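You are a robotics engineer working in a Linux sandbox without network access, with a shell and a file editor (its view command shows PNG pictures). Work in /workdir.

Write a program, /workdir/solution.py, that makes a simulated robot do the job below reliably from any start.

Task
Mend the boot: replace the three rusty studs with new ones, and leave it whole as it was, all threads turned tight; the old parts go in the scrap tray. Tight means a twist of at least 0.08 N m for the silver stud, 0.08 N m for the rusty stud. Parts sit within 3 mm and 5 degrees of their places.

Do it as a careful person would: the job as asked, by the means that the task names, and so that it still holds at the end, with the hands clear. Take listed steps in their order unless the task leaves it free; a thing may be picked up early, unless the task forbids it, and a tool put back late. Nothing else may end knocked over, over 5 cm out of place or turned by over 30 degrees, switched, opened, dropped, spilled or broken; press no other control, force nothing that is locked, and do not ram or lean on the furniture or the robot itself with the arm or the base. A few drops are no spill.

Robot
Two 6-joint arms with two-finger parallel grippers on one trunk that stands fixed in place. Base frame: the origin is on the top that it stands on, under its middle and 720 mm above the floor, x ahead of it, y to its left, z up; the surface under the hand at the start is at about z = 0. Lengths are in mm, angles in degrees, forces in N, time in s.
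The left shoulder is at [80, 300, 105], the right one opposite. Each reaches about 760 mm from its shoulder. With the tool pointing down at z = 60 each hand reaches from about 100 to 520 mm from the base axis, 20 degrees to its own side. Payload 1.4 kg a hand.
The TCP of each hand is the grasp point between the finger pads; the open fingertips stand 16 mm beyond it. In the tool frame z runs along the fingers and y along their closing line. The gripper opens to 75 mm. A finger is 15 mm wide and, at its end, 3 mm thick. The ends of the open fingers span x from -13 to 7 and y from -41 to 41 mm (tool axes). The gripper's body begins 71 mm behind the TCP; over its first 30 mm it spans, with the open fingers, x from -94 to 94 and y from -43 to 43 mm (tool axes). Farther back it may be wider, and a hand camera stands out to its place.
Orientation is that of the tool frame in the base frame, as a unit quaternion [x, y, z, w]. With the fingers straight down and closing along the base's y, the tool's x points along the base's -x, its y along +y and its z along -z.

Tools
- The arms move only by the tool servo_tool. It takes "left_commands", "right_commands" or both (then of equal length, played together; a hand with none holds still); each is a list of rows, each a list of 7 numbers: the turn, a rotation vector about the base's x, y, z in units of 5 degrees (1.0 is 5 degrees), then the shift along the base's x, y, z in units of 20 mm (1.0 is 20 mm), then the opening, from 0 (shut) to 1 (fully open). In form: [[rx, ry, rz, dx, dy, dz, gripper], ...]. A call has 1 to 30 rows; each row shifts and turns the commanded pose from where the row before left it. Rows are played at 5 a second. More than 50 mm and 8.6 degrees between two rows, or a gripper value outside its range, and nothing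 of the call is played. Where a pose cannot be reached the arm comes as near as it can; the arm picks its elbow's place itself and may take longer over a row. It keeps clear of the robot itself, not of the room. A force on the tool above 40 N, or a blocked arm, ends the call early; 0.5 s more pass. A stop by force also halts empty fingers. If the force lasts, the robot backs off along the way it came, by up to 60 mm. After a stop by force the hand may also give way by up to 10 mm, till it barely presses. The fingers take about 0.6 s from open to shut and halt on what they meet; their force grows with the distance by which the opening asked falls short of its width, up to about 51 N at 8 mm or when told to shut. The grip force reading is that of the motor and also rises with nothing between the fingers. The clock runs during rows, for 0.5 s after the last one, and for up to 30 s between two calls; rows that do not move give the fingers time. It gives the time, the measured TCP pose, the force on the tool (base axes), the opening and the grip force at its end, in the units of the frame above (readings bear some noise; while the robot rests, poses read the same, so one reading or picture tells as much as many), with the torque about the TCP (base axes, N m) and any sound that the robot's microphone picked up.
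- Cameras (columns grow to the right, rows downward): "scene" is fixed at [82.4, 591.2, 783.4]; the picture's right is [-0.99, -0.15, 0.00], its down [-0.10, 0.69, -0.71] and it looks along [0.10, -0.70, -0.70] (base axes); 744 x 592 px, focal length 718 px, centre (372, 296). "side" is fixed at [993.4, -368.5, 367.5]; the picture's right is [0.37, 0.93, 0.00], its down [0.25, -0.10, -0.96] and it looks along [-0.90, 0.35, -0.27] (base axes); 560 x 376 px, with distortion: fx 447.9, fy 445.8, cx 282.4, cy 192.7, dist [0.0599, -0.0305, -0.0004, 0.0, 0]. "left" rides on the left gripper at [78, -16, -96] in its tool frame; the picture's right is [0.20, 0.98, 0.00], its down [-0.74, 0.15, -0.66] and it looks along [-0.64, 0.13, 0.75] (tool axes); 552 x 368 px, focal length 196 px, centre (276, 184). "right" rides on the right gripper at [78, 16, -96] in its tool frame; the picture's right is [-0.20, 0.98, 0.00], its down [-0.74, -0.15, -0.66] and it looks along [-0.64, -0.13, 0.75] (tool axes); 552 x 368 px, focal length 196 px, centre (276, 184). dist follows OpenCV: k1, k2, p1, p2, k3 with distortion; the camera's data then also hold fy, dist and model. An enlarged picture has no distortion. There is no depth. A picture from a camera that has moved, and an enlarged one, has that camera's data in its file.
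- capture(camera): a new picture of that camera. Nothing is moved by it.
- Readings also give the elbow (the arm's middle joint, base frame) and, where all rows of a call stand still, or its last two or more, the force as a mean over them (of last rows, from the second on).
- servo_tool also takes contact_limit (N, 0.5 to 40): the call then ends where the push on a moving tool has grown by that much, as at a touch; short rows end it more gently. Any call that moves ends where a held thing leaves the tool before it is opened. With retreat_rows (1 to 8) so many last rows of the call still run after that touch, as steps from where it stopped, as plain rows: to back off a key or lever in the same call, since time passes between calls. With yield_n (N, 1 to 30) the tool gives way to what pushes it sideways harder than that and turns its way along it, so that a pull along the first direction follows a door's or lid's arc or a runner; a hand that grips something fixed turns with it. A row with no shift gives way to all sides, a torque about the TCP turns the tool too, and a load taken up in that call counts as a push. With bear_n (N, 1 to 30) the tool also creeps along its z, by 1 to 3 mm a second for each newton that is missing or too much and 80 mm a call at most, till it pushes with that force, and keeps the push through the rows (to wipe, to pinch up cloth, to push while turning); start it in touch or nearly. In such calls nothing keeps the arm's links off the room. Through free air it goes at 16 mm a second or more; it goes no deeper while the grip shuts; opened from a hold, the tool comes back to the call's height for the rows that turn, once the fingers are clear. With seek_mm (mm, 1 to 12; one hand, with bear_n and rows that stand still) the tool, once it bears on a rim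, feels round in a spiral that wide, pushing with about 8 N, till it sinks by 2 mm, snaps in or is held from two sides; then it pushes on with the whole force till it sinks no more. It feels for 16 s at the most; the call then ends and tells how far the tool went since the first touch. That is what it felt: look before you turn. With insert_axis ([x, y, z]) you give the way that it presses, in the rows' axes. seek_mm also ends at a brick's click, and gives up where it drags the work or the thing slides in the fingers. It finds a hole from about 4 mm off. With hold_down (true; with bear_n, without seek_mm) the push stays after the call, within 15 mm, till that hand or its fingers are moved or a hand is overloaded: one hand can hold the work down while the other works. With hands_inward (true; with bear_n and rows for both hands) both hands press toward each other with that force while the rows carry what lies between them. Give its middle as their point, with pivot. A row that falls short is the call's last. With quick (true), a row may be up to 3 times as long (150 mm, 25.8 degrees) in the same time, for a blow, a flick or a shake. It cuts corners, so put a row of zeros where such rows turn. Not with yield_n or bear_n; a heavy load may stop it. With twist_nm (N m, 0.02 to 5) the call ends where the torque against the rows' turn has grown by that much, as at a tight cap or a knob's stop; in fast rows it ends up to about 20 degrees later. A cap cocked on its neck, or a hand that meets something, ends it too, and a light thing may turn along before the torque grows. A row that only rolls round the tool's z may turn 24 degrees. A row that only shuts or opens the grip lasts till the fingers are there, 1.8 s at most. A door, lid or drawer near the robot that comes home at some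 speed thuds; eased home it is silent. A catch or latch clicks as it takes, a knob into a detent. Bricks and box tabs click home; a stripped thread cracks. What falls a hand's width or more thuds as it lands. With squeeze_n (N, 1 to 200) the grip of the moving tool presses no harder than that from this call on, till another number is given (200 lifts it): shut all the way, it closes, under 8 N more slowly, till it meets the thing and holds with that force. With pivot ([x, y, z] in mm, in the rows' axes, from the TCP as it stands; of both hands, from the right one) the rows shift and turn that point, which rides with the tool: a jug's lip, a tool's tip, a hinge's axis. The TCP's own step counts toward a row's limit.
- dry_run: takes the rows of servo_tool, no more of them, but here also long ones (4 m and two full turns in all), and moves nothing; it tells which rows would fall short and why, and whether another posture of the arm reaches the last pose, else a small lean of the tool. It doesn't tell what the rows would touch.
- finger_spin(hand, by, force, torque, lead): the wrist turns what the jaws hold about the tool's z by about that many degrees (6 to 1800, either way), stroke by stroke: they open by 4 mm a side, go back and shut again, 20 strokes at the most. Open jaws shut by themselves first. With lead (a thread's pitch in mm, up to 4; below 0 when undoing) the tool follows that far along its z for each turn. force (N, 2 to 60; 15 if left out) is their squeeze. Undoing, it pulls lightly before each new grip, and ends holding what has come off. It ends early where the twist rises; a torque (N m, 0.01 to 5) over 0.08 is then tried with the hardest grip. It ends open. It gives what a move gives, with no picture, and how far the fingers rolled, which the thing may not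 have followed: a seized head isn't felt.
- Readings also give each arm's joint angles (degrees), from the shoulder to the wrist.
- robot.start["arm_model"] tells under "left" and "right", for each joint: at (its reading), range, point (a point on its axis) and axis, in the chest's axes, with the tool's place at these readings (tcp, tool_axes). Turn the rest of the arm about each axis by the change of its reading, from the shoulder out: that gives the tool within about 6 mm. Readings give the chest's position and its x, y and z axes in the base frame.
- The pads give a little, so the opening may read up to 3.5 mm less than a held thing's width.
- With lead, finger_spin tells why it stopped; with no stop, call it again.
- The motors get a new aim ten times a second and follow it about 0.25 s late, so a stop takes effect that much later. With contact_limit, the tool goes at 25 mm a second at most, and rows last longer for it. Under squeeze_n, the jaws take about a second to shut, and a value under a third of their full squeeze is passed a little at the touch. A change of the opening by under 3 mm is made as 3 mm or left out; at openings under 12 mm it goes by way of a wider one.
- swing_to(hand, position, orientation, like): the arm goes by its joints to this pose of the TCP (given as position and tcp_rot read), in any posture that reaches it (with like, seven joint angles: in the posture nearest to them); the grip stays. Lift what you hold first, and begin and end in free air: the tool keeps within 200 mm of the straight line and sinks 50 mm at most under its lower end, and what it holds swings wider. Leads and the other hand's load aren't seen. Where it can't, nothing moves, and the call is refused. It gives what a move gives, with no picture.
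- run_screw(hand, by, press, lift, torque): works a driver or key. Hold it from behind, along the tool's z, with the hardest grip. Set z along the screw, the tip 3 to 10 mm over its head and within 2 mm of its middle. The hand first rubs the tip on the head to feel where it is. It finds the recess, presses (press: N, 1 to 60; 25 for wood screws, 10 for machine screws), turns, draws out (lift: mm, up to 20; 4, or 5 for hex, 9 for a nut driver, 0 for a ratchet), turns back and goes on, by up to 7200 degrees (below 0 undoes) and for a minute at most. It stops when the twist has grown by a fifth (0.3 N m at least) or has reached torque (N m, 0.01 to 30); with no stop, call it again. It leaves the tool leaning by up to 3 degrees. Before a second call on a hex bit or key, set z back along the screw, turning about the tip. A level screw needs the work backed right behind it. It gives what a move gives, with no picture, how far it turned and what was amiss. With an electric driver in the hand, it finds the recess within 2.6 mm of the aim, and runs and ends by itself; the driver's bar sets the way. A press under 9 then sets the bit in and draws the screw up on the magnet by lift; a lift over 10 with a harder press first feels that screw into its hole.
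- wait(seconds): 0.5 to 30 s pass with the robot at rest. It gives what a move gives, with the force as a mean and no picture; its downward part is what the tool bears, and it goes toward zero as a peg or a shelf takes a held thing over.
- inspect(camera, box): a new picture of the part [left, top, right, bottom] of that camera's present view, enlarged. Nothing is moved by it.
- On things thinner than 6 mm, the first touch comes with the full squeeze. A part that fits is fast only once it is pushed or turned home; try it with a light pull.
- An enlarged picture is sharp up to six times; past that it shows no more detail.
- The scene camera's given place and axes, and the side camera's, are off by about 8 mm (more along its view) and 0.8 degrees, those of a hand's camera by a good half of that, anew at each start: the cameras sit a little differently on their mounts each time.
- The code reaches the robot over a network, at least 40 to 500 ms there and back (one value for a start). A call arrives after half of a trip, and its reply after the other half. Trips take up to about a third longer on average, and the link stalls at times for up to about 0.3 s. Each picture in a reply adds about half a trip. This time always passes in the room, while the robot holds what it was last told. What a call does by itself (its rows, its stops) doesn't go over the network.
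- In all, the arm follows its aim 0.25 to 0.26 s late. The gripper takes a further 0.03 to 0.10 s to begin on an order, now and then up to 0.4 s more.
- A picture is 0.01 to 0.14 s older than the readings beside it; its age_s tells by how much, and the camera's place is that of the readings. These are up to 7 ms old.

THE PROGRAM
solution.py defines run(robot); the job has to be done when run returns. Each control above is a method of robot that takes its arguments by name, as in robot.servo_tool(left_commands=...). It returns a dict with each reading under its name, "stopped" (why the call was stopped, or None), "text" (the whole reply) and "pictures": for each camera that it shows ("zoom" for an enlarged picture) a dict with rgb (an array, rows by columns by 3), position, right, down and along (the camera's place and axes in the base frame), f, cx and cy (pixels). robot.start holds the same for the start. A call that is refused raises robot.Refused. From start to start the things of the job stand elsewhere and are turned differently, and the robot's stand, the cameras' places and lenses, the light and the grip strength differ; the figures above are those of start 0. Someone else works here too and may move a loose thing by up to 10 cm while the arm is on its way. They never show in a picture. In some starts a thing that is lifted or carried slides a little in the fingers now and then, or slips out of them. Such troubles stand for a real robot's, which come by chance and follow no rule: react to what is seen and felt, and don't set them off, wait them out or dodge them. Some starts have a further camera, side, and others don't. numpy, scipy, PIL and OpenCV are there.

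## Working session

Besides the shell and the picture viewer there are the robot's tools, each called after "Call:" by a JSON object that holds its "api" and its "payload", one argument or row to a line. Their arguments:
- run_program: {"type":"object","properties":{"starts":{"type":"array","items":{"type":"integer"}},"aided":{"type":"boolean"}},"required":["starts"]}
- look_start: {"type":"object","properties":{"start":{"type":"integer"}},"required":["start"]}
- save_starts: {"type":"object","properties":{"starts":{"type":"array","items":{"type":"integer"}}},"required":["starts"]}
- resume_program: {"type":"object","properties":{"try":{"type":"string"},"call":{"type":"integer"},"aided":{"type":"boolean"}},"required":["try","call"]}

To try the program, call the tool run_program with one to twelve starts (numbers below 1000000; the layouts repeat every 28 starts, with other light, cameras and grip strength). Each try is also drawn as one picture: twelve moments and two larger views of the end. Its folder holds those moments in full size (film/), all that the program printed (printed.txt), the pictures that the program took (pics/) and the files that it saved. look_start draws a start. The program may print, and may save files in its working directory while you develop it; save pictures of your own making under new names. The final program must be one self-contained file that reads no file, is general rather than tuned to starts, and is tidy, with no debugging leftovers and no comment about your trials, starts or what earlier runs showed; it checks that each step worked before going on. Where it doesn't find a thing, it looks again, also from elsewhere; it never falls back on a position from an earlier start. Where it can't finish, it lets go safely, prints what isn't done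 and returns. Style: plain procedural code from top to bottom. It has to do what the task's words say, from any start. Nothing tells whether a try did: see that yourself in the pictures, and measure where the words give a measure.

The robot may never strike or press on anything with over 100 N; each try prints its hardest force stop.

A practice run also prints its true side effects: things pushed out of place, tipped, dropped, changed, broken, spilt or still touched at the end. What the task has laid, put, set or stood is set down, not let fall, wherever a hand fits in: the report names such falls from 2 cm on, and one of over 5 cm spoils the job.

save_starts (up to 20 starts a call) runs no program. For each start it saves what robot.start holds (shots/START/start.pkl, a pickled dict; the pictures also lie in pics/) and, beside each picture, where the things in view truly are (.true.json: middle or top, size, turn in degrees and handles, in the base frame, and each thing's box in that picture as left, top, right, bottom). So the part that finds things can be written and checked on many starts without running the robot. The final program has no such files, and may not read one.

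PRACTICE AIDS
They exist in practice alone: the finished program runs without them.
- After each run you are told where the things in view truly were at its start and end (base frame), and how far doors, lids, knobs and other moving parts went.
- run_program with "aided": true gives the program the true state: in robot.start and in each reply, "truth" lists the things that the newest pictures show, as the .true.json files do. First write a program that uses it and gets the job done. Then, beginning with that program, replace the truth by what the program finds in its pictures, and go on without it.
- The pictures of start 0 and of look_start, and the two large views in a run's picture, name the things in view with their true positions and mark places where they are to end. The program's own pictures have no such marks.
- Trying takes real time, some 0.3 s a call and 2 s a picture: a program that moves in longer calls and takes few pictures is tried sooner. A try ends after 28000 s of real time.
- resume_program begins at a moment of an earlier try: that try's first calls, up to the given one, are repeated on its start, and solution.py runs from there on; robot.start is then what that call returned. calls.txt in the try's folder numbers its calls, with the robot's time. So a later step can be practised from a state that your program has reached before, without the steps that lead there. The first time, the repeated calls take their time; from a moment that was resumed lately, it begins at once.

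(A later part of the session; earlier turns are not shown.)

```bash
cd /workdir && cat src/b_edges.py src/c_models.py
```

```text
# ---------------------------------------------------------------- fitting models to pictures
# A model is a function of the eye's place that gives the visible edges, as rows of point and tangent.


def along_line(corners, step, closed=False, trim=0.0):
    """Evenly spaced edge rows along a polyline."""
    corners = np.asarray(corners, float)
    sides = np.diff(np.vstack([corners, corners[:1]]) if closed else corners, axis=0)
    lengths = np.linalg.norm(sides, axis=1)
    keep = lengths > 1e-6
    sides, lengths, corners = sides[keep], lengths[keep], corners[:len(keep)][keep]
    marks = np.r_[0, np.cumsum(lengths)]
    count = max(1, round((marks[-1] - 2 * trim) / step))
    s = trim + (np.arange(count) + 0.5) * (marks[-1] - 2 * trim) / count
    i = np.clip(np.searchsorted(marks, s) - 1, 0, len(lengths) - 1)
    tangents = sides[i] / lengths[i, None]
    return np.c_[corners[i] + tangents * (s - marks[i])[:, None], tangents]


def ring(centre, radius, count):
    a = np.arange(count) * 2 * np.pi / count
    outward = np.c_[np.cos(a), np.sin(a), np.zeros(count)]
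    return np.c_[centre + radius * outward, np.cross(UP, outward)]


def outline(profile, eye, step):
    """Silhouette of a convex turned body with the profile (radius, height)."""
    view = unit(eye - UP * profile[:, 1].mean())
    across = unit(np.cross(view, [0.013, 0.007, 1]))
    a = (np.arange(48)[:, None] + 0.5) * np.pi / 24
    normal = np.cos(a) * across + np.sin(a) * np.cross(view, across) + view * 0.8 * profile[:, 0].max() / np.linalg.norm(eye)
    radial = np.hypot(normal[:, :1], normal[:, 1:2]) + 1e-9
    k = np.argmax(radial * profile[:, 0] + normal[:, 2:] * profile[:, 1], axis=1)
    return along_line(np.c_[normal[:, :2] / radial * profile[k, :1], profile[k, 1]], step, True)


def unhidden(edges, eye, inside, depth=28.0):
    """The edges whose line of sight doesn't pass through the solid that inside tells."""
    rays = eye - edges[:, :3]
    rays /= np.linalg.norm(rays, axis=1)[:, None]
    samples = edges[:, None, :3] + np.geomspace(0.7, depth, 14)[:, None] * rays[:, None]
    return edges[~inside(samples).any(axis=1)]


def placed(edges, p, R):
    return np.c_[edges[:, :3] @ R.T + p, edges[:, 3:] @ R.T]


def project(picture, points):
    d = (np.asarray(points, float) - picture['eye']) @ picture['axes']
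    return picture['centre'] + picture['f'] * d[..., :2] / np.maximum(d[..., 2:], 1.0)


def on_level(picture, pixels, z):
    """Where the rays through these pixels meet the height z."""
    pixels = np.asarray(pixels, float)
    rays = np.concatenate([(pixels - picture['centre']) / picture['f'], np.ones(pixels.shape[:-1] + (1,))], -1) @ picture['axes'].T
    return picture['eye'] + rays * (z - picture['eye'][2]) / np.minimum(rays[..., 2:], -1e-3)


def in_view(picture, points, margin=3):
    """Which points show in the picture, clear of its border and of the hand."""
    height, width = picture['hidden'].shape
    u, v = np.moveaxis(project(picture, points), -1, 0)
    inside = (u > margin) & (u < width - margin) & (v > margin) & (v < height - margin)
    return inside & (picture['hidden'][np.clip(v, 0, height - 1).astype(int), np.clip(u, 0, width - 1).astype(int)] == 0)


def visible(picture, model, p, R):
    edges = placed(model((picture['eye'] - p) @ R), p, R)
    return edges[in_view(picture, edges[:, :3])]


def edge_normals(picture, edges):
    pixels = project(picture, edges[:, :3])
    tangents = project(picture, edges[:, :3] + 0.1 * edges[:, 3:]) - pixels
    tangents /= np.linalg.norm(tangents, axis=1)[:, None] + 1e-9
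    return pixels, np.c_[-tangents[:, 1], tangents[:, 0]]


def contrast(picture, pixels, normals, blur=0.9):
    """Contrast across edges with these normals at the pixels (edges by samples by 2)."""
    key = ('gradient', round(blur, 1))
    if key not in picture:
        smooth = cv2.GaussianBlur(np.sqrt(picture['rgb'].astype(np.float32) + 6) * 10, (0, 0), key[1])
        picture[key] = [cv2.Sobel(smooth, cv2.CV_32F, dx, 1 - dx, scale=0.125) for dx in (1, 0)]
    at = (pixels - 0.5).astype(np.float32)
    gx, gy = (cv2.remap(g, at, None, cv2.INTER_LINEAR) for g in picture[key])
    nx, ny = normals.astype(np.float32).T[:, :, None, None]
    across, along = gx * nx + gy * ny, gy * nx - gx * ny
    across, along = (np.sqrt(np.einsum('ijk,ijk->ij', g, g) / 3) for g in (across, along))
    return np.maximum(across - 0.7 * along, 0)


def match_edges(picture, edges, reach):
    """For each edge: its pixel, normal, distance to the best edge within reach and that edge's weight."""
    pixels, normals = edge_normals(picture, edges)
    s = np.arange(-reach, reach + 0.1, 0.5)
    g = contrast(picture, pixels[:, None] + s[:, None] * normals[:, None], normals)
    peak = np.zeros(g.shape, bool)
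    peak[:, 1:-1] = (g[:, 1:-1] >= g[:, :-2]) & (g[:, 1:-1] > g[:, 2:])
    merit = peak * g / (g + 2.5) * np.exp(-0.5 * (s / (0.7 * reach)) ** 2)
    k, i = np.clip(merit.argmax(axis=1), 1, len(s) - 2), np.arange(len(edges))
    a, b, c = g[i, k - 1], g[i, k], g[i, k + 1]
    distance = s[k] + 0.5 * np.clip((a - c) / (2 * (a - 2 * b + c) - 1e-6), -1, 1)
    return pixels, normals, distance, np.where(merit.max(axis=1) > 0, b ** 2 / (b ** 2 + 1), 0)


def fit(pictures, model, p, R, reaches, doubt=(30, 30, 30, 10, 10, 10), prior=None, axes=np.eye(3)):
    """Refines a model's pose. Returns it with the share of edges found and the information matrix."""
    p0, R0 = prior or (p, R)
    stiffness = np.asarray(doubt, float) ** -2
    for reach in reaches:
        rows = []
        for picture in pictures:
            edges = visible(picture, model, p, R)
            if len(edges) < 8:
                continue
            pixels, normals, distance, weight = match_edges(picture, edges, reach)
            depth = (edges[:, :3] - picture['eye']) @ picture['axes'][:, 2:]
            slope = np.c_[picture['f'] * normals, -(normals * (pixels - picture['centre'])).sum(axis=1)] @ picture['axes'].T / depth
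            rows.append(np.c_[slope @ axes, np.radians(np.cross(edges[:, :3] - p, slope)) @ axes, distance, weight])
        if not rows:
            return p, R, 0.0, np.zeros((6, 6))
        rows = np.vstack(rows)
        J, distance, weight = rows[:, :6], rows[:, 6], rows[:, 7]
        back = np.r_[(p0 - p) @ axes, rotvec(R0 @ R.T) @ axes]
        step, scale = np.zeros(6), max(0.6, 0.3 * reach)
        for _ in range(5):
            w = weight / (1 + ((distance - J @ step) / scale) ** 2) ** 2 / (2 * scale) ** 2
            information = J.T @ (J * w[:, None])
            step = np.linalg.solve(information + np.diag(stiffness), J.T @ (w * distance) + back * stiffness)
        p, R = p + axes @ step[:3], rot(axes @ step[3:]) @ R
    return p, R, float(np.mean(weight * np.exp(-0.5 * ((distance - J @ step) / 0.8) ** 2))), information


def grid(axes, spans, steps):
    ticks = [np.arange(-int(span / step), int(span / step) + 1) * step for span, step in zip(spans, steps)]
    return np.stack([t.ravel() for t in np.meshgrid(*ticks)], axis=1) @ np.asarray(axes)


def best_shift(picture, edges, shifts, blur):
    """The shift under which the edges meet most contrast, and its score."""
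    if len(edges) < 8:
        return np.zeros(3), 0.0
    normals, scores = edge_normals(picture, edges)[1], []
    for part in np.array_split(shifts, len(shifts) // 4000 + 1):
        points = edges[:, None, :3] + part
        g = contrast(picture, project(picture, points), normals, blur) * blur
        scores.append(np.where(in_view(picture, points), g / (g + 2.5), 0.1).mean(axis=0))
    scores = np.concatenate(scores)
    return shifts[scores.argmax()], float(scores.max())


def top_view(picture, middle, span, step):
    """The picture laid flat at the height of middle: the cells' places, their colours and whether they are seen."""
    x, y = np.meshgrid(*[np.arange(-span, span, step)] * 2)
    places = middle + np.dstack([x, y, 0 * x])
    rgb = cv2.GaussianBlur(picture['rgb'], (0, 0), max(0.3, 0.3 * step * picture['f'] / np.linalg.norm(picture['eye'] - middle)))
    return places, cv2.remap(rgb, (project(picture, places) - 0.5).astype(np.float32), None, cv2.INTER_LINEAR), in_view(picture, places)


def search(picture, model, middle, turns, span, step):
    """For each of the turns, the score and the place, level with middle, at which a model suits a picture best."""
    eye = picture['eye'] - middle
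    figures = []
    for R in turns:
        edges = placed(model(eye @ R), 0, R)
        edges = edges[np.abs(edges[:, 2]) * span < 4 * step * eye[2]]
        a, b = (eye[:2] + (ends - eye)[:, :2] * eye[2] / (eye[2] - ends[:, 2:]) for ends in (edges[:, :3], edges[:, :3] + 0.1 * edges[:, 3:]))
        figures.append((np.rint(a / step).astype(int), 2 * np.arctan2(*(b - a).T)))
    half = max(np.abs(cells).max() for cells, _ in figures)
    places, colours, seen = top_view(picture, middle, span + half * step, step)
    gx, gy = (cv2.Sobel(np.sqrt(colours.astype(np.float32) + 6) * 10, cv2.CV_32F, dx, 1 - dx, scale=0.125) for dx in (1, 0))
    field = np.dstack([(gx * gx - gy * gy).mean(axis=2), (2 * gx * gy).mean(axis=2)])
    size = np.linalg.norm(field, axis=2)
    sharp = cv2.morphologyEx(np.sqrt(size), cv2.MORPH_TOPHAT, np.ones((5, 5)))
    field = cv2.GaussianBlur(field * (seen * sharp / (sharp + 1.5) / (size + 1e-6))[..., None], (0, 0), 1.0)
    found = []
    for R, (cells, angles) in zip(turns, figures):
        kernel = np.zeros((2 * half + 1, 2 * half + 1, 2), np.float32)
        np.add.at(kernel, tuple(cells.T[::-1] + half), np.c_[np.cos(angles), -np.sin(angles)] / len(cells))
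        _, score, _, (x, y) = cv2.minMaxLoc(cv2.matchTemplate(field, kernel, cv2.TM_CCORR))
        found.append((score, places[y + half, x + half], R))
    return sorted(found, key=lambda pose: -pose[0])


def locate(picture, model, middle, turns, span, step, doubt, heights=(0,), count=4):
    """Searches a picture for a model and fits it. Returns its pose and the share of all its edges that are found."""
    best = middle, turns[0], 0.0
    for height in heights:
        for _, p, R in search(picture, model, middle + UP * height, turns, span, step)[:count]:
            p, R, quality, _ = fit([picture], model, p, R, [8, 6, 4, 3, 2, 2], doubt)
            quality *= np.sqrt(in_view(picture, placed(model((picture['eye'] - p) @ R), p, R)[:, :3]).mean())
            best = max(best, (p, R, quality), key=lambda pose: pose[2])
    return best

# ---------------------------------------------------------------- shapes
# Stud axes: the origin is in the hexagon's middle, z runs to the dome and x to a corner.

HEX_RADIUS, HEX_HALF, TIP = 17 / np.sqrt(3), 4.5, 10.5
DOME = np.array([[7.95, 4.5], [6.1, 11.0], [5.8, 11.9], [4.95, 12.75], [3.6, 13.45], [1.9, 13.9], [0.0, 14.05]])
CORNERS = [spin(a) @ [HEX_RADIUS, 0, -HEX_HALF] for a in range(0, 361, 60)]
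FLATS = np.array([spin(a)[:, 0] for a in (30, 90, 150)])
HEX_EDGES = np.vstack([along_line(ends, 1.5, trim=0.6) for a, b in zip(CORNERS, CORNERS[1:])
                       for ends in ([a, b], [a + 2 * HEX_HALF * UP, b + 2 * HEX_HALF * UP], [a, a + 2 * HEX_HALF * UP])])
PROFILE = np.vstack([[[2.5, -TIP], [8.5, -HEX_HALF], [8.5, HEX_HALF]], DOME])
BALL = np.array([unit(v) for v in grid(np.eye(3), [1] * 3, [1] * 3)])

# Boot axes: the origin is in the middle of the sole's face, x runs to the toe and z up.
SOLE_HEIGHT, BOSS_RADIUS, BOSS_HEIGHT = 107.0, 10.75, 7.0
LAST_HALF, LAST_HEIGHT = np.array([133, 56]), 20.0      # of the plate that the boot stands on
SEATS = np.array([[x, side * y, BOSS_HEIGHT] for x, y in ((-98.2, 21.4), (24.4, 29.85), (81.2, 25.9)) for side in (-1, 1)])
WORN = 3                # how many of the seats hold rusty studs
SOLE = np.array([[-131.9, 3.0], [-127.9, 19.5], [-117.6, 30.2], [-105, 33.6], [-93, 35.4], [-60, 34.5], [-30, 34.5], [-21, 35.2],
                 [0, 39.5], [25, 45.35], [59, 46.7], [81, 43.75], [100, 37.2], [111.5, 30.3], [127.3, 14.0], [131.9, 3.0]])
SOLE_RIM = np.c_[np.vstack([SOLE * [1, -1], SOLE[::-1]]), np.zeros(2 * len(SOLE))]
STRIPE = [[-70.2, -4.75, 1.1], [103.8, -4.75, 1.1], [103.8, 4.75, 1.1], [-70.2, 4.75, 1.1]]
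BOOT_EDGES = np.vstack([along_line(SOLE_RIM, 3, True), along_line(SOLE_RIM - 5.8 * UP, 3, True), along_line(STRIPE, 2.5, True)]
                       + [ring(seat - UP * drop, BOSS_RADIUS, 30) for seat in SEATS for drop in (0, BOSS_HEIGHT)])

# Board, tray and cup: the origin is in the middle of the top face or rim.
BOARD_HEIGHT, BOARD_HALF, RACK_HEIGHT, RACK_HALF, RACK_MIDDLE = 8.0, np.array([100, 110]), 10.0, np.array([75, 16]), np.array([0, -72])
TRAY_DEPTH, TRAY_HALF = 18.0, np.array([75, 55])
CUP_HEIGHT, CUP_RADIUS = 95.0, 38.0


def extent(axis, direction):
    """How far a stud with this axis reaches from its middle in a direction."""
    along = np.clip(axis @ direction, -1, 1)
    return (PROFILE @ [np.sqrt(1 - along ** 2), along]).max()


def in_stud(points):
    radius, z = np.hypot(points[..., 0], points[..., 1]), points[..., 2]
    hexagon = (np.abs(points @ FLATS.T).max(axis=-1) < 8.42) & (np.abs(z) < HEX_HALF - 0.08)
    dome = (z > 0) & (radius < np.interp(z, DOME[:, 1], DOME[:, 0]) - 0.25)
    return hexagon | dome | ((z > 0.1 - TIP) & (z < 0) & (radius < 2.3))


def stud_model(eye):
    shank = np.array([[2.5, -HEX_HALF], [2.5, -TIP]])
    return unhidden(np.vstack([HEX_EDGES, outline(DOME, eye, 1.5), outline(shank, eye, 1.2)]), eye, in_stud)


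def boot_model(eye):
    """The sole with its bosses, and the domes of the studs that are known to sit tight."""
    seated = SEATS[[state in ('rusty', 'silver', 'unknown') for state in STATE['seats']]]

    def inside(points):
        solid = (points[..., 2] < -0.05) & (np.abs(points[..., 1]) < np.interp(points[..., 0], *SOLE.T, left=-1, right=-1) - 0.1)
        for seat, state in zip(SEATS, STATE['seats']):
            top = -0.05 if state == 'empty' else 15
            solid |= (np.hypot(points[..., 0] - seat[0], points[..., 1] - seat[1]) < BOSS_RADIUS - 0.15 - 0.25 * np.maximum(points[..., 2] - seat[2], 0)) & (points[..., 2] < seat[2] + top)
        return solid

    domes = [placed(outline(DOME, eye - seat, 1.5), seat, np.eye(3)) for seat in seated + HEX_HALF * UP]
    return unhidden(np.vstack([BOOT_EDGES] + domes), eye, inside, 40)


def box_edges(eye, middle, half, top, bottom, trim=2.0):
    """The top edges of an upright box, and its bottom edges on the sides that face the eye."""
    corners = middle + half * np.array([[-1, -1], [1, -1], [1, 1], [-1, 1], [-1, -1]])
    upper = np.vstack([along_line(np.c_[[a, b], [top, top]], 3, trim=trim) for a, b in zip(corners, corners[1:])])
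    facing = (np.cross(upper[:, 3:], UP) * (eye - upper[:, :3])).sum(axis=1) > 0.15 * abs(eye[2])
    return np.vstack([upper, placed(upper[facing], UP * (bottom - top), np.eye(3))])


def board_model(eye):
    holes = [ring(np.r_[RACK_MIDDLE + [x, 0], RACK_HEIGHT], 3, 12) for x in (-50, 0, 50)]
    return np.vstack([box_edges(eye, 0, BOARD_HALF, 0, -BOARD_HEIGHT), box_edges(eye, RACK_MIDDLE, RACK_HALF, RACK_HEIGHT, 0)] + holes)


def tray_model(eye):
    return box_edges(eye, 0, TRAY_HALF, 0, -TRAY_DEPTH - 4, 14)


def cup_model(eye):
    return np.vstack([ring(np.zeros(3), CUP_RADIUS - wall, 60) for wall in (0, 3)])


def finger_edges(width):
    lines = np.array([[[6, 3.0, 15], [6, 7.7, -11]], [[6, 7.7, -11], [6, 12.2, -22]], [[6, 0.5, 16], [6, 2.6, 16]],
                      [[5, 0, 16], [-5, 0, 16]], [[-7, 0, 14.9], [-30.6, 0.8, -12]]]) + [0, width / 2, 0]
    return np.vstack([along_line(ends * [1, side, 1], 1.0) for ends in lines for side in (-1, 1)])


def hand_solids(width):
    """Convex parts that cover the fingers and the gripper's front, in tool axes."""
    tip = [(6.5, 16.5, 3.3), (-7, 16.5, 3.3), (6.5, -11, 8.2), (-31, -11, 8.2)]
    root = [(6.5, -11, 8.2), (-31, -11, 8.2), (8, -70, 36), (-56, -40, 20), (-95, -60, 25)]
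    fingers = [np.array([[x, side * (width / 2 + y), z] for x, z, thick in part for y in (0, thick)])
               for part in (tip, root) for side in (-1, 1)]
    return fingers + [np.array([[x, y, z] for x in (-95, 9) for y in (-50, 50) for z in (-66, -100)])]
```

```bash
cd /workdir && cat src/d_sight.py src/e_ways.py
```

```text
# ---------------------------------------------------------------- the hand cameras


def tints(rgb):
    """How much redder than green, and how much greener than blue, colours are."""
    red, green, blue = np.moveaxis(np.log(np.asarray(rgb, np.float32) + 8), -1, 0)
    return red - green, green - blue


def shoot(camera, box=None):
    """A whole or enlarged picture, freed of the colour cast that the camera showed at the start."""
    if box is None:
        data = call('capture', camera=camera)['pictures'][camera]
    else:
        data = call('inspect', camera=camera, box=[int(round(side)) for side in box])['pictures']['zoom']
    red, yellow = np.clip(np.median(tints(STATE['robot'].start['pictures'][camera]['rgb']), axis=(1, 2)), -0.15, 0.15)
    return dict(rgb=np.clip(data['rgb'] * np.exp([-red, 0, yellow]) + 0.5, 0, 255).astype(np.uint8),
                f=data['f'], centre=np.array([data['cx'], data['cy']]), eye=np.array(data['position']),
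                axes=np.column_stack([data['right'], data['down'], data['along']]), hidden=np.zeros(data['rgb'].shape[:2], np.uint8))


def zoom_box(hand, point, zoom):
    """The part of a hand's view that shows a point (tool axes) enlarged."""
    camera = ARM[hand]['camera']
    half = camera['size'] / 2 / zoom
    middle = np.clip(project(camera, point), half, camera['size'] - half)
    return np.r_[middle - half, middle + half]


def calibrate_camera(hand):
    """Finds the hand camera's true place on the gripper from the open fingers. Tells whether they showed clearly."""
    p, R = read_pose(hand)
    whole = STATE['robot'].start['pictures'][hand]
    camera = ARM[hand]['camera'] = dict(f=whole['f'], centre=np.array([whole['cx'], whole['cy']]), size=np.array(whole['rgb'].shape[1::-1]))
    edges = finger_edges(reading(hand, 'grip_width'))
    picture = shoot(hand, np.r_[camera['centre'] - [90, 79], camera['centre'] + [94, 44]])
    step = max(0.5, 156 / picture['f'])
    shifts = grid(picture['axes'].T, [17, 17, 28], [step, step, 2.5])
    shift, _ = best_shift(picture, placed(edges[::2], p, R), shifts, 1.2)
    p, R, quality, _ = fit([picture], lambda eye: edges, p + shift, R, [5, 3, 2, 2], (12, 12, 12, 0.4, 0.4, 0.4), (p, R))
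    camera.update(eye=(picture['eye'] - p) @ R, axes=R.T @ picture['axes'])
    return quality > 0.65


def put_camera(hand, picture):
    """Sets a hand's picture at the place where that hand is believed to be."""
    p, R = tool(hand)
    camera = ARM[hand]['camera']
    picture.update(eye=p + R @ camera['eye'], axes=R @ camera['axes'])
    return p, R


def hiding(picture, solids):
    """The picture with convex solids masked."""
    mask = np.zeros_like(picture['hidden'])
    for solid in solids:
        if ((solid - picture['eye']) @ picture['axes'][:, 2]).min() > 5:
            cv2.fillConvexPoly(mask, cv2.convexHull(np.round(project(picture, solid)).astype(np.int32)), 1)
    return dict(picture, hidden=picture['hidden'] | cv2.dilate(mask, np.ones((3, 3))))


def look(hand, at=None, zoom=3.0):
    """A picture from a hand, whole or enlarged about the point at, with the hand itself masked."""
    p, R = tool(hand)
    picture = shoot(hand, None if at is None else zoom_box(hand, (at - p) @ R, zoom))
    put_camera(hand, picture)
    solids = hand_solids(reading(hand, 'grip_width'))
    if at is None and hand == 'right' and STATE['held']:
        solids.append(STATE['held'][0] + 17 * BALL)
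    return hiding(picture, [solid @ R.T + p for solid in solids])


def is_rust(rgb):
    red, yellow = tints(rgb)
    return (red > 0.37) & (yellow > 0.2)


def is_green(rgb):
    red, yellow = tints(rgb)
    return (red < -0.18) & (yellow > 0.1)


def is_wood(rgb):
    red, yellow = tints(rgb)
    return (red > 0.1) & (red < 0.4) & (yellow > 0.18)


def share_of(picture, colour, p, radius):
    """How much of what a picture shows round a point has a colour."""
    points = p + grid(picture['axes'].T[:2], [radius, radius], [radius / 4] * 2)
    pixels = project(picture, points[in_view(picture, points)]).astype(int)
    return colour(picture['rgb'][pixels[:, 1], pixels[:, 0]]).sum() / max(1, len(pixels))


def patches(picture, colour, spread):
    found = cv2.morphologyEx(colour(cv2.blur(picture['rgb'], (3, 3))).astype(np.uint8), cv2.MORPH_OPEN, np.ones((3, 3)))
    return cv2.dilate(found, np.ones((2 * spread + 1, 2 * spread + 1)))


def only_near(picture, colour):
    """The picture with everything masked that isn't near this colour."""
    return dict(picture, hidden=picture['hidden'] | (1 - patches(picture, colour, 9))) if colour else picture


# ---------------------------------------------------------------- keeping track of the boot, the board and the arms' errors

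BOOT = dict(name='boot', model=boot_model, height=SOLE_HEIGHT, colour=None, least=50, slots=np.arange(24, 27))
BOARD = dict(name='board', model=board_model, height=BOARD_HEIGHT, colour=is_wood, least=170, slots=np.arange(27, 30))
TRAY = dict(name='scrap tray', model=tray_model, height=BOARD_HEIGHT + 4 + TRAY_DEPTH, colour=is_green)
FIRST_SPREAD = np.diag(np.r_[([1.5] * 6 + [5] * 3 + [1] * 3) * 2, [25, 25, 2] * 2] ** 2)


def learn(hand, thing, p, R, information):
    """Shares the difference between a thing's believed and seen pose between it and the arm's errors (a Kalman step)."""
    arm, q = ARM[hand], joints(hand)
    moved = np.abs(q - arm['sighted at']).max()
    strayed = max(0.0, np.linalg.norm((p - thing['p'])[:2]) - 12)
    own, spread = np.r_[arm['slots'], thing['slots']], STATE['spread']
    spread[own, own] += np.r_[[0] * 6, [0.5 + 0.01 * moved] * 3, [0.25 + 0.005 * moved] * 3, [0.5 + strayed] * 2, 0.25 + strayed / 3] ** 2
    lever = np.eye(6)
    lever[:3, 3:] = np.radians(np.cross(np.eye(3), thing['p'] - tool(hand, q)[0])).T
    H = np.zeros((6, len(spread)))
    H[:, own] = np.c_[-lever @ np.c_[forward(hand, q)[2], np.eye(6)], np.eye(6)[:, [0, 1, 5]]]
    spread = STATE['spread'] = np.linalg.inv(np.linalg.inv(spread) + H.T @ information @ H)
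    step = spread @ H.T @ information @ np.r_[p - thing['p'], rotvec(R @ thing['R'].T)]
    arm['sighted at'] = q
    for other in ARM.values():
        offsets, shift, twist = np.split(step[other['slots']], [6, 9])
        other.update(offsets=other['offsets'] + offsets, shift=other['shift'] + shift, twist=rot(twist) @ other['twist'])
    for other in (BOOT, BOARD):
        if 'p' in other:
            x, y, yaw = step[other['slots']]
            other.update(p=other['p'] + [x, y, 0], R=spin(yaw) @ other['R'])


def refind(picture, thing):
    """Fits a thing to a picture, searching ever more widely round its believed pose."""
    model, p, R = thing['model'], thing['p'], thing['R']
    if thing is BOARD:
        picture = dict(picture, hidden=picture['hidden'] | patches(picture, is_green, 4))
    edges = visible(picture, model, p, R)
    if len(edges) < thing['least']:
        return p, R, 0.0, None
    fits = [fit([picture], model, p, R, [8, 6, 4, 3, 2, 2], (15, 15, 15, 3, 3, 5))]
    if fits[-1][2] < 0.6:
        shift, _ = best_shift(picture, edges[::3], grid(np.eye(3), [24, 24, 18], [2, 2, 3]), 2.5)
        fits.append(fit([picture], model, p + shift, R, [12, 10, 8, 6, 4, 3, 2, 2], (15, 15, 15, 3, 3, 5)))
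    if fits[-1][2] < 0.6:
        turns = [spin(yaw) @ R for yaw in range(-44, 45, 4)]
        p, R, _ = locate(only_near(picture, thing['colour']), model, p, turns, 130, 2.5, (20, 20, 10, 2, 2, 10), (-14, 0, 14), 2)
        if len(visible(picture, model, p, R)) > 0.6 * len(edges):
            fits.append(fit([picture], model, p, R, [4, 3, 2, 2], (15, 15, 15, 3, 3, 5)))
    return max(fits, key=lambda result: result[2])


def sight(hand, thing, picture):
    """Corrects the believed poses of a hand and of the boot or board by a picture. Tells whether that thing is in it."""
    p, R, quality, information = refind(picture, thing)
    if quality < 0.48 or R[2, 2] < 0.99:
        return False
    for _ in range(2):
        p_old, R_old = tool(hand)
        learn(hand, thing, p, R, information)
        p_new, R_new = put_camera(hand, picture)
        p, R = p_new + R_new @ R_old.T @ (p - p_old), R_new @ R_old.T @ R
        if np.linalg.norm(p_new - p_old) < 2:
            break
    return True


def spot_tray(picture):
    """Sets the tray's pose from a picture, if it shows there."""
    turns = [spin(yaw) for yaw in range(0, 180, 4)]
    middle = np.r_[TRAY['p'][:2], TRAY['height']]
    p, R, quality = locate(only_near(picture, is_green), tray_model, middle, turns, 140, 2.5, (20, 20, 15, 2, 2, 10), (-12, 0, 12), 2)
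    if quality > 0.55:
        TRAY.update(p=p, R=spin(heading(R[:, 0])))
    return quality > 0.55


def spot_cup(picture):
    """Notes a cup that a picture shows within the right arm's reach."""
    middle = np.r_[picture['eye'][:2], CUP_HEIGHT]
    p, _, quality = locate(picture, cup_model, middle, [np.eye(3)], 330, 2.5, (20, 20, 6, 2, 2, 1), (-8, 0, 8))
    if quality > 0.6:
        STATE['cups'] = [cup for cup in STATE['cups'] if np.linalg.norm(cup - p) > 2 * CUP_RADIUS] + [p]


# ---------------------------------------------------------------- choosing poses and ways

CLEAR_HEIGHT = 155.0        # above the boot's studs and whatever stands round the work
POSTS = [(0, 0, 32, 2000), (60, 300, 60, 170), (60, -300, 60, 170)]     # the mast and the arms' feet: x, y, radius, height
PLATE_HALF = np.array([40, 105])                                        # of the plate under an arm's foot
BARE_RADIUS, CLUTTER_HEIGHT = 240.0, 50.0                               # farther from the right foot, low things may lie about
PARKED = {'left': (35, 230), 'right': (-10, 200)}                       # bearing and distance from the arm's foot


@functools.cache
def hand_points(width):
    """Points on the outside of a gripper, its camera and its wrist, in tool axes."""
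    half, lines = width / 2, []
    for side in (-1, 1):
        for y in side * np.array([[half] * 4, [half + 3, half + 8, half + 20, 43]]):
            lines.append(np.c_[[6, 6, 6, -6, -31, -56, -94], y[[2, 1, 0, 0, 1, 2, 3]], [-40, -11, 16, 16, -11, -40, -68]])
    lines += [[[x0, -y, z], [x1, -y, z], [x1, y, z], [x0, y, z], [x0, -y, z]]
              for x0, x1, y, z in ((-94, 8, 43, -68), (-94, 8, 43, -100), (65, 100, 34, -95), (65, 100, 34, -125))]
    corners = [np.array(line, float) for line in lines]
    return np.vstack(corners + [along_line(line, 6)[:, :3] for line in corners] + [ring([-44, 0, z], 36, 12)[:, :3] for z in (-130, -170, -210)])


def outside_box(points, thing, middle, half):
    """Level distance of points from a rectangle in a thing's axes; below zero inside."""
    return (np.abs(((points - thing['p']) @ thing['R'])[..., :2] - middle) - half).max(axis=-1)


def outside_sole(points):
    x, y, _ = np.moveaxis((points - BOOT['p']) @ BOOT['R'], -1, 0)
    return np.maximum(np.abs(y) - np.interp(x, *SOLE.T), np.abs(x) - SOLE[-1, 0])


def seat(k, height=0.0):
    return BOOT['p'] + BOOT['R'] @ SEATS[k] + UP * height


def ground(p):
    """Height of what a stud at p lies on."""
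    if p[2] > SOLE_HEIGHT / 2:
        on_boss = min(np.linalg.norm((p - seat(k))[:2]) for k in range(len(SEATS))) < BOSS_RADIUS
        return SOLE_HEIGHT + BOSS_HEIGHT * on_boss
    if outside_box(p, TRAY, 0, TRAY_HALF) < 0:
        return TRAY['p'][2] - TRAY_DEPTH
    if outside_box(p, BOARD, RACK_MIDDLE, RACK_HALF) < 0:
        return BOARD_HEIGHT + RACK_HEIGHT
    return BOARD_HEIGHT if outside_box(p, BOARD, 0, BOARD_HALF) < 0 else 0.0


def room(p, R, width, floor, spare=None, studs=()):
    """The least gap between a hand at this pose and what stands round it, each gap weighed by how well it is known."""
    points, tips = p + hand_points(width) @ R.T, p + 16 * R[:, 2]
    z = points[:, 2] - 0.03 * np.maximum(np.linalg.norm(points - tips, axis=1) - 25, 0)

    def off(x, y):
        return np.hypot(points[:, 0] - x, points[:, 1] - y)

    tall = [(off(x, y) - radius, height) for x, y, radius, height in POSTS]
    tall += [(off(x, y) - CUP_RADIUS - 3, CUP_HEIGHT + 3) for x, y, _ in STATE['cups']]
    seats = [(off(*seat(k)[:2]) - 10, seat(k, 0 if state == 'empty' else 19)[2]) for k, state in enumerate(STATE['seats']) if k != spare]
    if floor >= SOLE_HEIGHT:
        close, low = seats, [(outside_sole(points), SOLE_HEIGHT)]
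    else:
        tall += seats + [(outside_sole(points) - 8, SOLE_HEIGHT), (outside_box(points, BOOT, 0, LAST_HALF), LAST_HEIGHT)]
        board = outside_box(points, BOARD, 0, BOARD_HALF)
        close = [(np.max([BARE_RADIUS - off(*POSTS[-1][:2]), 20 - board, 65 - off(*tips[:2])], axis=0) * 3, CLUTTER_HEIGHT)]
        low = [(-np.inf, 0.0), (board, BOARD_HEIGHT), (outside_box(points, BOARD, RACK_MIDDLE, RACK_HALF), BOARD_HEIGHT + RACK_HEIGHT),
               (np.abs(outside_box(points, TRAY, 0, TRAY_HALF - 2)) - 3, TRAY['p'][2]),
               ((np.abs(points[:, :2] - POSTS[-1][:2]) - PLATE_HALF).max(axis=1), 6.0)]
    low += [(off(x, y) - 12, height + 9) for x, y, height in studs]
    return min([np.maximum(beside, 2 * (z - top)).min() / 2.5 for beside, top in tall]
               + [np.maximum(beside, z - top).min() for beside, top in close]
               + [np.maximum(2 * beside, 2 * (z - top) if top > floor + 1 else 10 * (z - top + 1.5)).min() for beside, top in low])


def choose(hand, options, floor, spare=None, studs=(), rise=0.0):
    """The best of the options (cost, p, R, opening) by the room round the hand and its joints' leeway: p, R, opening and merit."""
    best, best_merit = None, -np.inf
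    for cost, p, R, width in sorted(options, key=lambda option: option[0]):
        if 10 - cost <= best_merit:
            break
        gap = min(10.0, room(p, R, width, floor, spare, studs))
        if gap > 0 and gap - cost > best_merit:
            gap = min([gap] + [1.5 * leeway(hand, solve(hand, p + UP * height, R)) for height in {0, rise}])
            if gap > 0 and gap - cost > best_merit:
                best, best_merit = (p, R, width, gap - cost), gap - cost
    return best


def lowest(hand, q):
    p, R = tool(hand, q)
    return p[2] + (np.array([[6, 0, 25], [-6, 0, 25], [-94, 43, -68], [-94, -43, -68], [100, 32, -95], [100, -32, -95]]) @ R[2]).min()


def raised(hand, q):
    """Joint angles that lift the hand clear of everything."""
    p, R = tool(hand, q)
    return q if lowest(hand, q) > CLEAR_HEIGHT else leaning(hand, p + UP * (CLEAR_HEIGHT - lowest(hand, q)), R)


def travel(hand, p, R):
    """Goes up, over everything and down again to a pose, after parking the other hand."""
    other = 'left' if hand == 'right' else 'right'
    if not ARM[other]['parked']:
        park(other)
    go_over(hand, p, R)


def go_over(hand, p, R):
    ARM[hand]['parked'] = False
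    goal = leaning(hand, p, R)
    rise, above = raised(hand, joints(hand)), raised(hand, goal)
    over = between(hand, rise, above)
    for q in over:
        q[2] += max(0, CLEAR_HEIGHT - lowest(hand, q)) / min(-2.0, forward(hand, q)[2][2, 2])
    follow(hand, line(hand, *tool(hand, rise), rate=12) + over + line(hand, *tool(hand, goal), rate=12, start=above), rate=12)
    if np.linalg.norm(tool(hand)[0] - tool(hand, goal)[0]) > 25:
        raise Trouble(f'the {hand} hand fell short of its place')


def aloft(hand, yaw, distance):
    """A pose high above the table at this bearing and distance from an arm's foot."""
    return np.r_[ARM[hand]['model']['point'][0][:2], CLEAR_HEIGHT + 26] + spin(yaw) @ [distance, 0, 0], facing(yaw)


def park(hand):
    go_over(hand, *aloft(hand, *PARKED[hand]))
    ARM[hand]['parked'] = True
```

```bash
cd /workdir && cat src/f_finding.py src/g_turning.py
```

```text
# ---------------------------------------------------------------- finding things

VIEWS = [(0, 140), (-45, 170), (45, 170), (25, 290), (-20, 290), (-55, 290), (60, 290), (75, 220), (45, 380), (70, 400), (0, 390), (-90, 140)]
LYING = [spin(yaw) @ rot([0, tilt, 0]) @ spin(roll)
         for tilt, roll in ((90, 0), (90, 30), (110, 0), (70, 0), (70, 30), (42, 0)) for yaw in range(0, 360, 10)]
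ON_END = [spin(yaw) @ rot([0, 152, 0]) @ spin(roll) for roll in (0, 30) for yaw in range(0, 360, 15)] + [spin(yaw) for yaw in range(0, 60, 10)]
LYING_HEIGHT = 9.0      # of a lying stud's middle


def find(thing):
    """Looks for the boot, board or tray from one place after another, and with the scene camera."""
    for view in [None] + VIEWS[::-1] if thing is BOOT else VIEWS[:3] + [None] + VIEWS[3:]:
        if view:
            travel('right', *aloft('right', *view))
        picture = only_near(look('right') if view else shoot('scene'), thing['colour'])
        p, R, quality = locate(picture, thing['model'], np.array([300, -100, thing['height']]), [spin(yaw) for yaw in range(0, 360, 4)],
                               520, 2.5, (20, 20, 8, 2, 2, 10), (-14, 0, 14) if view else (0,), 6)
        if quality > 0.5:
            thing.update(p=np.r_[p[:2], thing['height']], R=spin(heading(R[:, 0])))
            for slot in thing.get('slots', []):
                STATE['spread'][slot] = STATE['spread'][:, slot] = FIRST_SPREAD[slot]
            return
    raise Trouble(f"the {thing['name']} is not to be seen")


def hover(hand, p, short=20):
    """Brings a hand high above a place."""
    yaw = bearing(hand, p)
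    travel(hand, np.r_[p[:2], CLEAR_HEIGHT + 26] - spin(yaw) @ [short, 0, 0], facing(yaw))


def view(hand, thing, place):
    """Sights the boot or the board from high above a place in its axes. Returns the picture."""
    for _ in range(4):
        hover(hand, thing['p'] + thing['R'] @ place)
        picture = look(hand)
        if not sight(hand, thing, picture):
            park(hand)
            find(thing)
        elif np.linalg.norm((thing['p'] + thing['R'] @ place - tool(hand)[0])[:2]) < 60:
            return picture
    raise Trouble(f"the {thing['name']} is not where it was seen")


def sight_boot(hand):
    """Sights the boot from close by, where it has to be about as believed."""
    before = tool(hand)[0] - BOOT['p']
    if not sight(hand, BOOT, look(hand)) or np.linalg.norm(tool(hand)[0] - BOOT['p'] - before) > 20:
        raise Trouble('the boot is not where it was seen')


def survey():
    """A picture from the right hand, by which the board, the boot, the tray and any cup are kept track of."""
    picture = look('right')
    sight('right', BOARD, picture)
    if in_view(picture, BOOT['p'] + SEATS @ BOOT['R'].T).sum() > 3:
        sight('right', BOOT, picture)
    if picture['eye'][2] > 240:
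        spot_tray(picture)
        spot_cup(picture)
    return picture


def disc(radius, inner=0.0):
    distance = np.hypot(*np.mgrid[-int(radius):int(radius) + 1, -int(radius):int(radius) + 1])
    kernel = ((distance <= radius) & (distance >= inner)).astype(np.float32)
    return kernel / kernel.sum()


def stud_spots(picture, height, rusty):
    """Places at this height that may hold a stud: small patches with edges all ways and of its colour. The likeliest come first."""
    places, colours, seen = top_view(picture, np.r_[picture['eye'][:2], height], 420, 1.5)
    light = np.log(colours.astype(np.float32) + 8)
    odd = ((light - np.log(cv2.medianBlur(colours, 31).astype(np.float32) + 8)) ** 2).sum(axis=2)
    odd /= odd + 0.04
    gx, gy = (cv2.Sobel(light.mean(axis=2), cv2.CV_32F, dx, 1 - dx, scale=0.125) for dx in (1, 0))
    gx, gy = np.array([gx, gy]) / np.sqrt(gx * gx + gy * gy + 0.001)

    def mean(values, *radii):
        return cv2.filter2D((values * seen).astype(np.float32), -1, disc(*radii))

    xx, xy, yy = mean(gx * gx, 8), mean(gx * gy, 8), mean(gy * gy, 8)
    score = xx + yy - np.hypot(xx - yy, 2 * xy) - 0.7 * mean(gx * gx + gy * gy, 19, 11) + 0.3 * (mean(odd, 8) - mean(odd, 19, 11))
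    score = (score + 0.3) * mean(is_rust(colours), 4) if rusty else score * mean(np.exp(-light.var(axis=2) / 0.0075), 4.5)
    on_sole = outside_sole(picture['eye'] + (places - picture['eye']) * (picture['eye'][2] - SOLE_HEIGHT - 9) / (picture['eye'][2] - height))
    score *= (np.linalg.norm(places - picture['eye'], axis=2) < 460) & (on_sole < 0 if height > SOLE_HEIGHT else on_sole > 8)
    for k, state in enumerate(STATE['seats']):
        score *= (state == 'empty') | (np.linalg.norm(places - seat(k, 5), axis=2) > 19)
    if rusty:
        score *= outside_box(places, TRAY, 0, TRAY_HALF) > 0
    peaks = (score == cv2.dilate(score, np.ones((13, 13)))) & (score > 0.2)
    return list(places[peaks][np.argsort(-score[peaks])])


def lying_stud(p, R=None, span=14):
    """What an enlarged picture shows near p: a stud's pose, the fit's quality, its seeming height over its ground and its kind."""
    picture = look('right', p, np.clip(np.linalg.norm(p - tool('right')[0]) / 40 + 2.5, 3, 6))
    picture = hiding(picture, [seat(k, 8) + 13 * BALL for k, state in enumerate(STATE['seats']) if state != 'empty'])
    middle, best = np.r_[p[:2], ground(p) + LYING_HEIGHT], dict(p=p, quality=0.0, rusty=None)
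    for turns, height in ([] if R is None else [([R], 0)]) + [(LYING, 0), (ON_END, 3), (LYING, -8), (LYING, 8)]:
        if best['quality'] < 0.48 and (height == 0 or best['quality'] > 0.22):
            p, R, quality = locate(picture, stud_model, middle, turns, span, 0.5, (10, 10, 5, 15, 15, 15), (height,), 8)
            high = p[2] - extent(R[:, 2], -UP) - ground(p)
            quality -= 0.01 * max(0.0, abs(high) - 6)
            if quality > best['quality']:
                best = dict(p=p, R=R, quality=quality, high=high, rusty=share_of(picture, is_rust, p, 5) > 0.3)
    return best


def find_loose(rusty, count):
    """One of so many loose studs of a kind, looked for from place to place; one that gave trouble is taken last."""
    def troubles(stud):
        return sum(np.linalg.norm(stud['p'] - p) < 20 for p in STATE['tried'])

    found = []
    for place in VIEWS:
        travel('right', *aloft('right', *place))
        picture = survey()
        for spot in stud_spots(picture, 13, rusty)[:8] + stud_spots(picture, SOLE_HEIGHT + LYING_HEIGHT, rusty)[:2]:
            if all(np.linalg.norm(spot - other['p']) > 20 for other in found):
                stud = lying_stud(spot)
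                if stud['rusty'] == rusty and stud['quality'] > 0.38:
                    if not troubles(stud):
                        return stud
                    found.append(stud)
        if len(found) >= count:
            break
    if not found:
        raise Trouble(f"no loose {'rusty' if rusty else 'new'} stud is to be seen")
    return min(found, key=troubles)


def seated_stud(hand, k):
    """The stud on a seat, from an enlarged picture, or None: how far it stands out, the yaw at which jaws meet its flats, and its kind."""
    picture = look(hand, seat(k, 8), 4)
    fits = [fit([picture], stud_model, seat(k, HEX_HALF + height), spin(yaw), [8, 5, 3, 2, 2], (0.4, 0.4, 4, 0.5, 0.5, 15))
            for height in (0, 2.6, 5.2) for yaw in range(0, 60, 15)]
    p, R, quality, _ = max(fits, key=lambda result: result[2])
    if quality > 0.33:
        return dict(out=p[2] - seat(k, HEX_HALF)[2], flats=heading(R[:, 0]) + 30, rusty=share_of(picture, is_rust, p + 5 * UP, 4) > 0.3)


def holding():
    """Tells whether the right hand, which does all the carrying, has a stud."""
    if reading('right', 'grip_width') < 10:
        STATE['held'] = None
    return STATE['held'] is not None


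def held_pose():
    """Where the stud in the right hand is believed to be."""
    if not holding():
        raise Trouble('the stud slipped out of the fingers')
    p, R = tool('right')
    return p + R @ STATE['held'][0], R @ STATE['held'][1]


def centred(middle, axes):
    """A stud's middle (tool axes), moved to where the jaws put it."""
    across = np.array([0.0, 1.0, 0.0])
    return np.array([middle[0], (extent(axes[:, 2], -across) - extent(axes[:, 2], across)) / 2, middle[2]])


def note_held(p, R):
    p_tool, R_tool = tool('right')
    STATE['held'] = centred((p - p_tool) @ R_tool, R_tool.T @ R), R_tool.T @ R


def measure_held():
    """Finds how the stud sits in the fingers. Tells whether it showed clearly."""
    picture = look('right', held_pose()[0], 4)
    (p_tool, axes), (middle, turn) = tool('right'), STATE['held']
    shifts, best = grid(axes.T[::2], [6, 6], [0.75, 0.75]), (0.0, None)
    for tilt, swing in [(0, 0), (15, 0), (-15, 0), (0, 20), (0, -20), (30, 0), (-30, 0), (0, 45), (0, -45), (50, 0), (-50, 0)]:
        for roll in (0, 20, 40) if best[0] < 0.52 else ():
            R = axes @ rot([0, tilt, swing]) @ turn @ spin(roll)
            p = p_tool + axes @ centred(middle, axes.T @ R)
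            for shift in (0, best_shift(picture, visible(picture, stud_model, p, R)[::2], shifts, 2.0)[0]):
                p_fit, R_fit, quality, _ = fit([picture], stud_model, p + shift, R, [8, 5, 3, 2, 2], (4, 0.3, 4, 10, 10, 10), axes=axes)
                quality -= 0.006 * np.linalg.norm(p_fit - p)
                best = max(best, (quality, ((p_fit - p_tool) @ axes, axes.T @ R_fit)), key=lambda result: result[0])
    if best[0] > 0.36:
        STATE['held'] = best[1]
    return best[0] > 0.36


# ---------------------------------------------------------------- turning a stud on its seat

OPEN = 31.0                         # the opening that clears a stud
ON_HEX = np.array([0, 0, 13.0])     # where the hexagon's middle is between the fingers
THREAD = 5.5                        # turns, and mm, from tight to free


def on_stud(k, yaw, lean, out):
    """The tool pose that has a seat's stud between the fingers."""
    R = facing(yaw, lean)
    return seat(k, HEX_HALF + lean / 12 + out) - R @ ON_HEX, R


def plan_strokes(hand, k):
    """The lean and the least and greatest yaw of the best stroke that a hand can make at a seat, with its merit."""
    yaws = bearing(hand, seat(k)) + np.arange(-120, 121, 10)
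    best = dict(merit=-np.inf)
    for lean in (0, 6, 12, 20, 28):
        first = None
        for yaw in yaws:
            p, R = on_stud(k, yaw, lean, 0)
            fine = room(p, R, OPEN, SOLE_HEIGHT, k) > 2 and all(leeway(hand, solve(hand, p + UP * z, R)) > 3.5 for z in (0, 10))
            first = None if not fine else yaw if first is None else first
            merit = -np.inf if first is None else min(180, (yaw - first + 1) // 60 * 60) + 0.01 * (yaw - first) - 3 * lean
            if merit > best['merit'] and yaw - first > 65:
                best = dict(hand=hand, k=k, lean=lean, least=first, greatest=yaw, merit=merit)
    return best


def begin_strokes(k):
    """Brings the better hand down round a seat's stud. Returns the plan of its strokes, or None if no stud is there."""
    hand = max(ARM, key=lambda hand: plan_strokes(hand, k)['merit'] + (40 if hand == 'right' else 0))
    view(hand, BOOT, SEATS[k])
    plan = plan_strokes(hand, k)
    if 'lean' not in plan:
        raise Trouble('a seat is out of reach')
    open_to(hand, OPEN)
    plan['yaw'] = (plan['least'] + plan['greatest']) / 2
    move(hand, *on_stud(k, plan['yaw'], plan['lean'], 29), rate=12)
    sight_boot(hand)
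    stud = seated_stud(hand, k)
    STATE['seats'][k] = 'loose' if stud else 'empty'
    if stud:
        plan.update(stud)
        move(hand, *on_stud(k, plan['yaw'], plan['lean'], 0.5 * plan['out']), speed=12)
        return plan


def roll(plan, yaw, rate, bias=0.0, **options):
    """Turns the hand about the stud to this yaw. Tells whether a twist stopped it."""
    hand, path = plan['hand'], [joints(plan['hand'])]
    for between_yaw in np.linspace(plan['yaw'], yaw, int(abs(yaw - plan['yaw']) / rate) + 2)[1:]:
        path.append(leaning(hand, *on_stud(plan['k'], between_yaw, plan['lean'], 0.5 * np.clip(plan['out'], 0, THREAD) + bias), path[-1]))
    stopped = follow(hand, path[1:], rate=rate, free=ARM[hand]['opening'] > 0, **options)
    plan['yaw'] += wrap(heading(tool(hand)[1][:, 1]) - 90 - (middle := (plan['yaw'] + yaw) / 2)) + middle - plan['yaw']
    return stopped


def take_hold(plan, way, squeeze):
    """Lets go, goes back as far as it can for a stroke this way round (1 undoes) and grips the flats. Returns the width."""
    hand = plan['hand']
    end = plan['least'] if way > 0 else plan['greatest']
    yaw = end + way * ((way * (plan['flats'] - end) + 3) % 60 - 3)
    open_to(hand, OPEN)
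    roll(plan, yaw, 20)
    sight_boot(hand)
    p, R = on_stud(plan['k'], yaw, plan['lean'], 0.5 * np.clip(plan['out'], 0, THREAD))
    settle(hand, p + R @ ON_HEX, R, ON_HEX, 1.3, 2)
    width = shut(hand, squeeze)
    if width < 14:
        raise Trouble('the fingers missed the stud')
    return width


def stroke(plan, way, squeeze, rate, bias, **options):
    """Grips the stud and turns it as far as the hand goes. Tells whether a twist stopped it."""
    width = take_hold(plan, way, squeeze)
    start = plan['yaw']
    stopped = roll(plan, plan['greatest'] if way > 0 else plan['least'], rate, bias, **options)
    plan['out'] += (plan['yaw'] - start) / 360
    plan['flats'] = plan['yaw'] + (30 if min(width, reading(plan['hand'], 'grip_width')) > 17.6 else 0)
    return stopped


def step_back(plan):
    """Lets go of a seat's stud and lifts the fingers clear of it."""
    open_to(plan['hand'], OPEN)
    move(plan['hand'], *on_stud(plan['k'], plan['yaw'], plan['lean'], 25), speed=12)


def comes_out(k):
    """Pulls lightly on the stud that the right hand grips, and lifts it off its seat if it is free."""
    p, R = tool('right')
    move('right', p + 6 * UP, R, free=False)
    if tool('right')[0][2] - p[2] < 3.3 or reading('right', 'grip_width') < 15:
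        move('right', p, R, free=False)
        return False
    note_held(seat(k, HEX_HALF + THREAD) + tool('right')[0] - p, spin(heading(R[:, 1])))
    STATE['seats'][k] = 'empty'
    return True


def unscrew(k):
    """Undoes a seat's stud. The right hand ends holding it; the left one leaves it standing in its hole."""
    plan = begin_strokes(k)
    while plan:
        stroke(plan, 1, 35, 12 if plan['out'] > 0.4 else 7, 0.5)
        if plan['hand'] == 'left' and plan['out'] > THREAD + 1.3:
            return step_back(plan)
        if plan['hand'] == 'right' and plan['out'] > THREAD - 1 and comes_out(k):
            return
        if plan['out'] > THREAD + 2.5:
            raise Trouble('a stud did not come off')


def holds_twist(plan):
    """Turns the stud on in small steps until it forces the jaws apart, which takes about 0.25 N m. Tells whether it did."""
    hand = plan['hand']
    narrowest = take_hold(plan, -1, 19)
    start = plan['yaw']
    for turn in range(3, 31, 3):
        roll(plan, start - turn, 3, -0.5)
        narrowest = min(narrowest, reading(hand, 'grip_width'))
        if narrowest < 16.9 and reading(hand, 'grip_width') > narrowest + 0.35:
            return True
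    plan['flats'] = plan['yaw']
    return False


def screw_in(k):
    """Turns the stud that stands on a seat home and tight."""
    plan = begin_strokes(k)
    if not plan:
        raise Trouble('the new stud is not on its seat')
    while True:
        if plan['out'] > 1.5:
            stroke(plan, -1, 20, 12, -1.5)
        elif (stroke(plan, -1, 20, 7, -1.5, twist_nm=0.12) or plan['out'] < -1) and holds_twist(plan):
            break
        plan['strokes'] = plan.get('strokes', 0) + 1
        if plan['out'] < -3 or plan['strokes'] > 45:
            raise Trouble('a stud turns without getting tight')
    step_back(plan)
    sight_boot(plan['hand'])
    stud = seated_stud(plan['hand'], k)
    if not stud or stud['out'] > 1.2:
        raise Trouble('a stud is not home')
    STATE['seats'][k] = 'silver'
```

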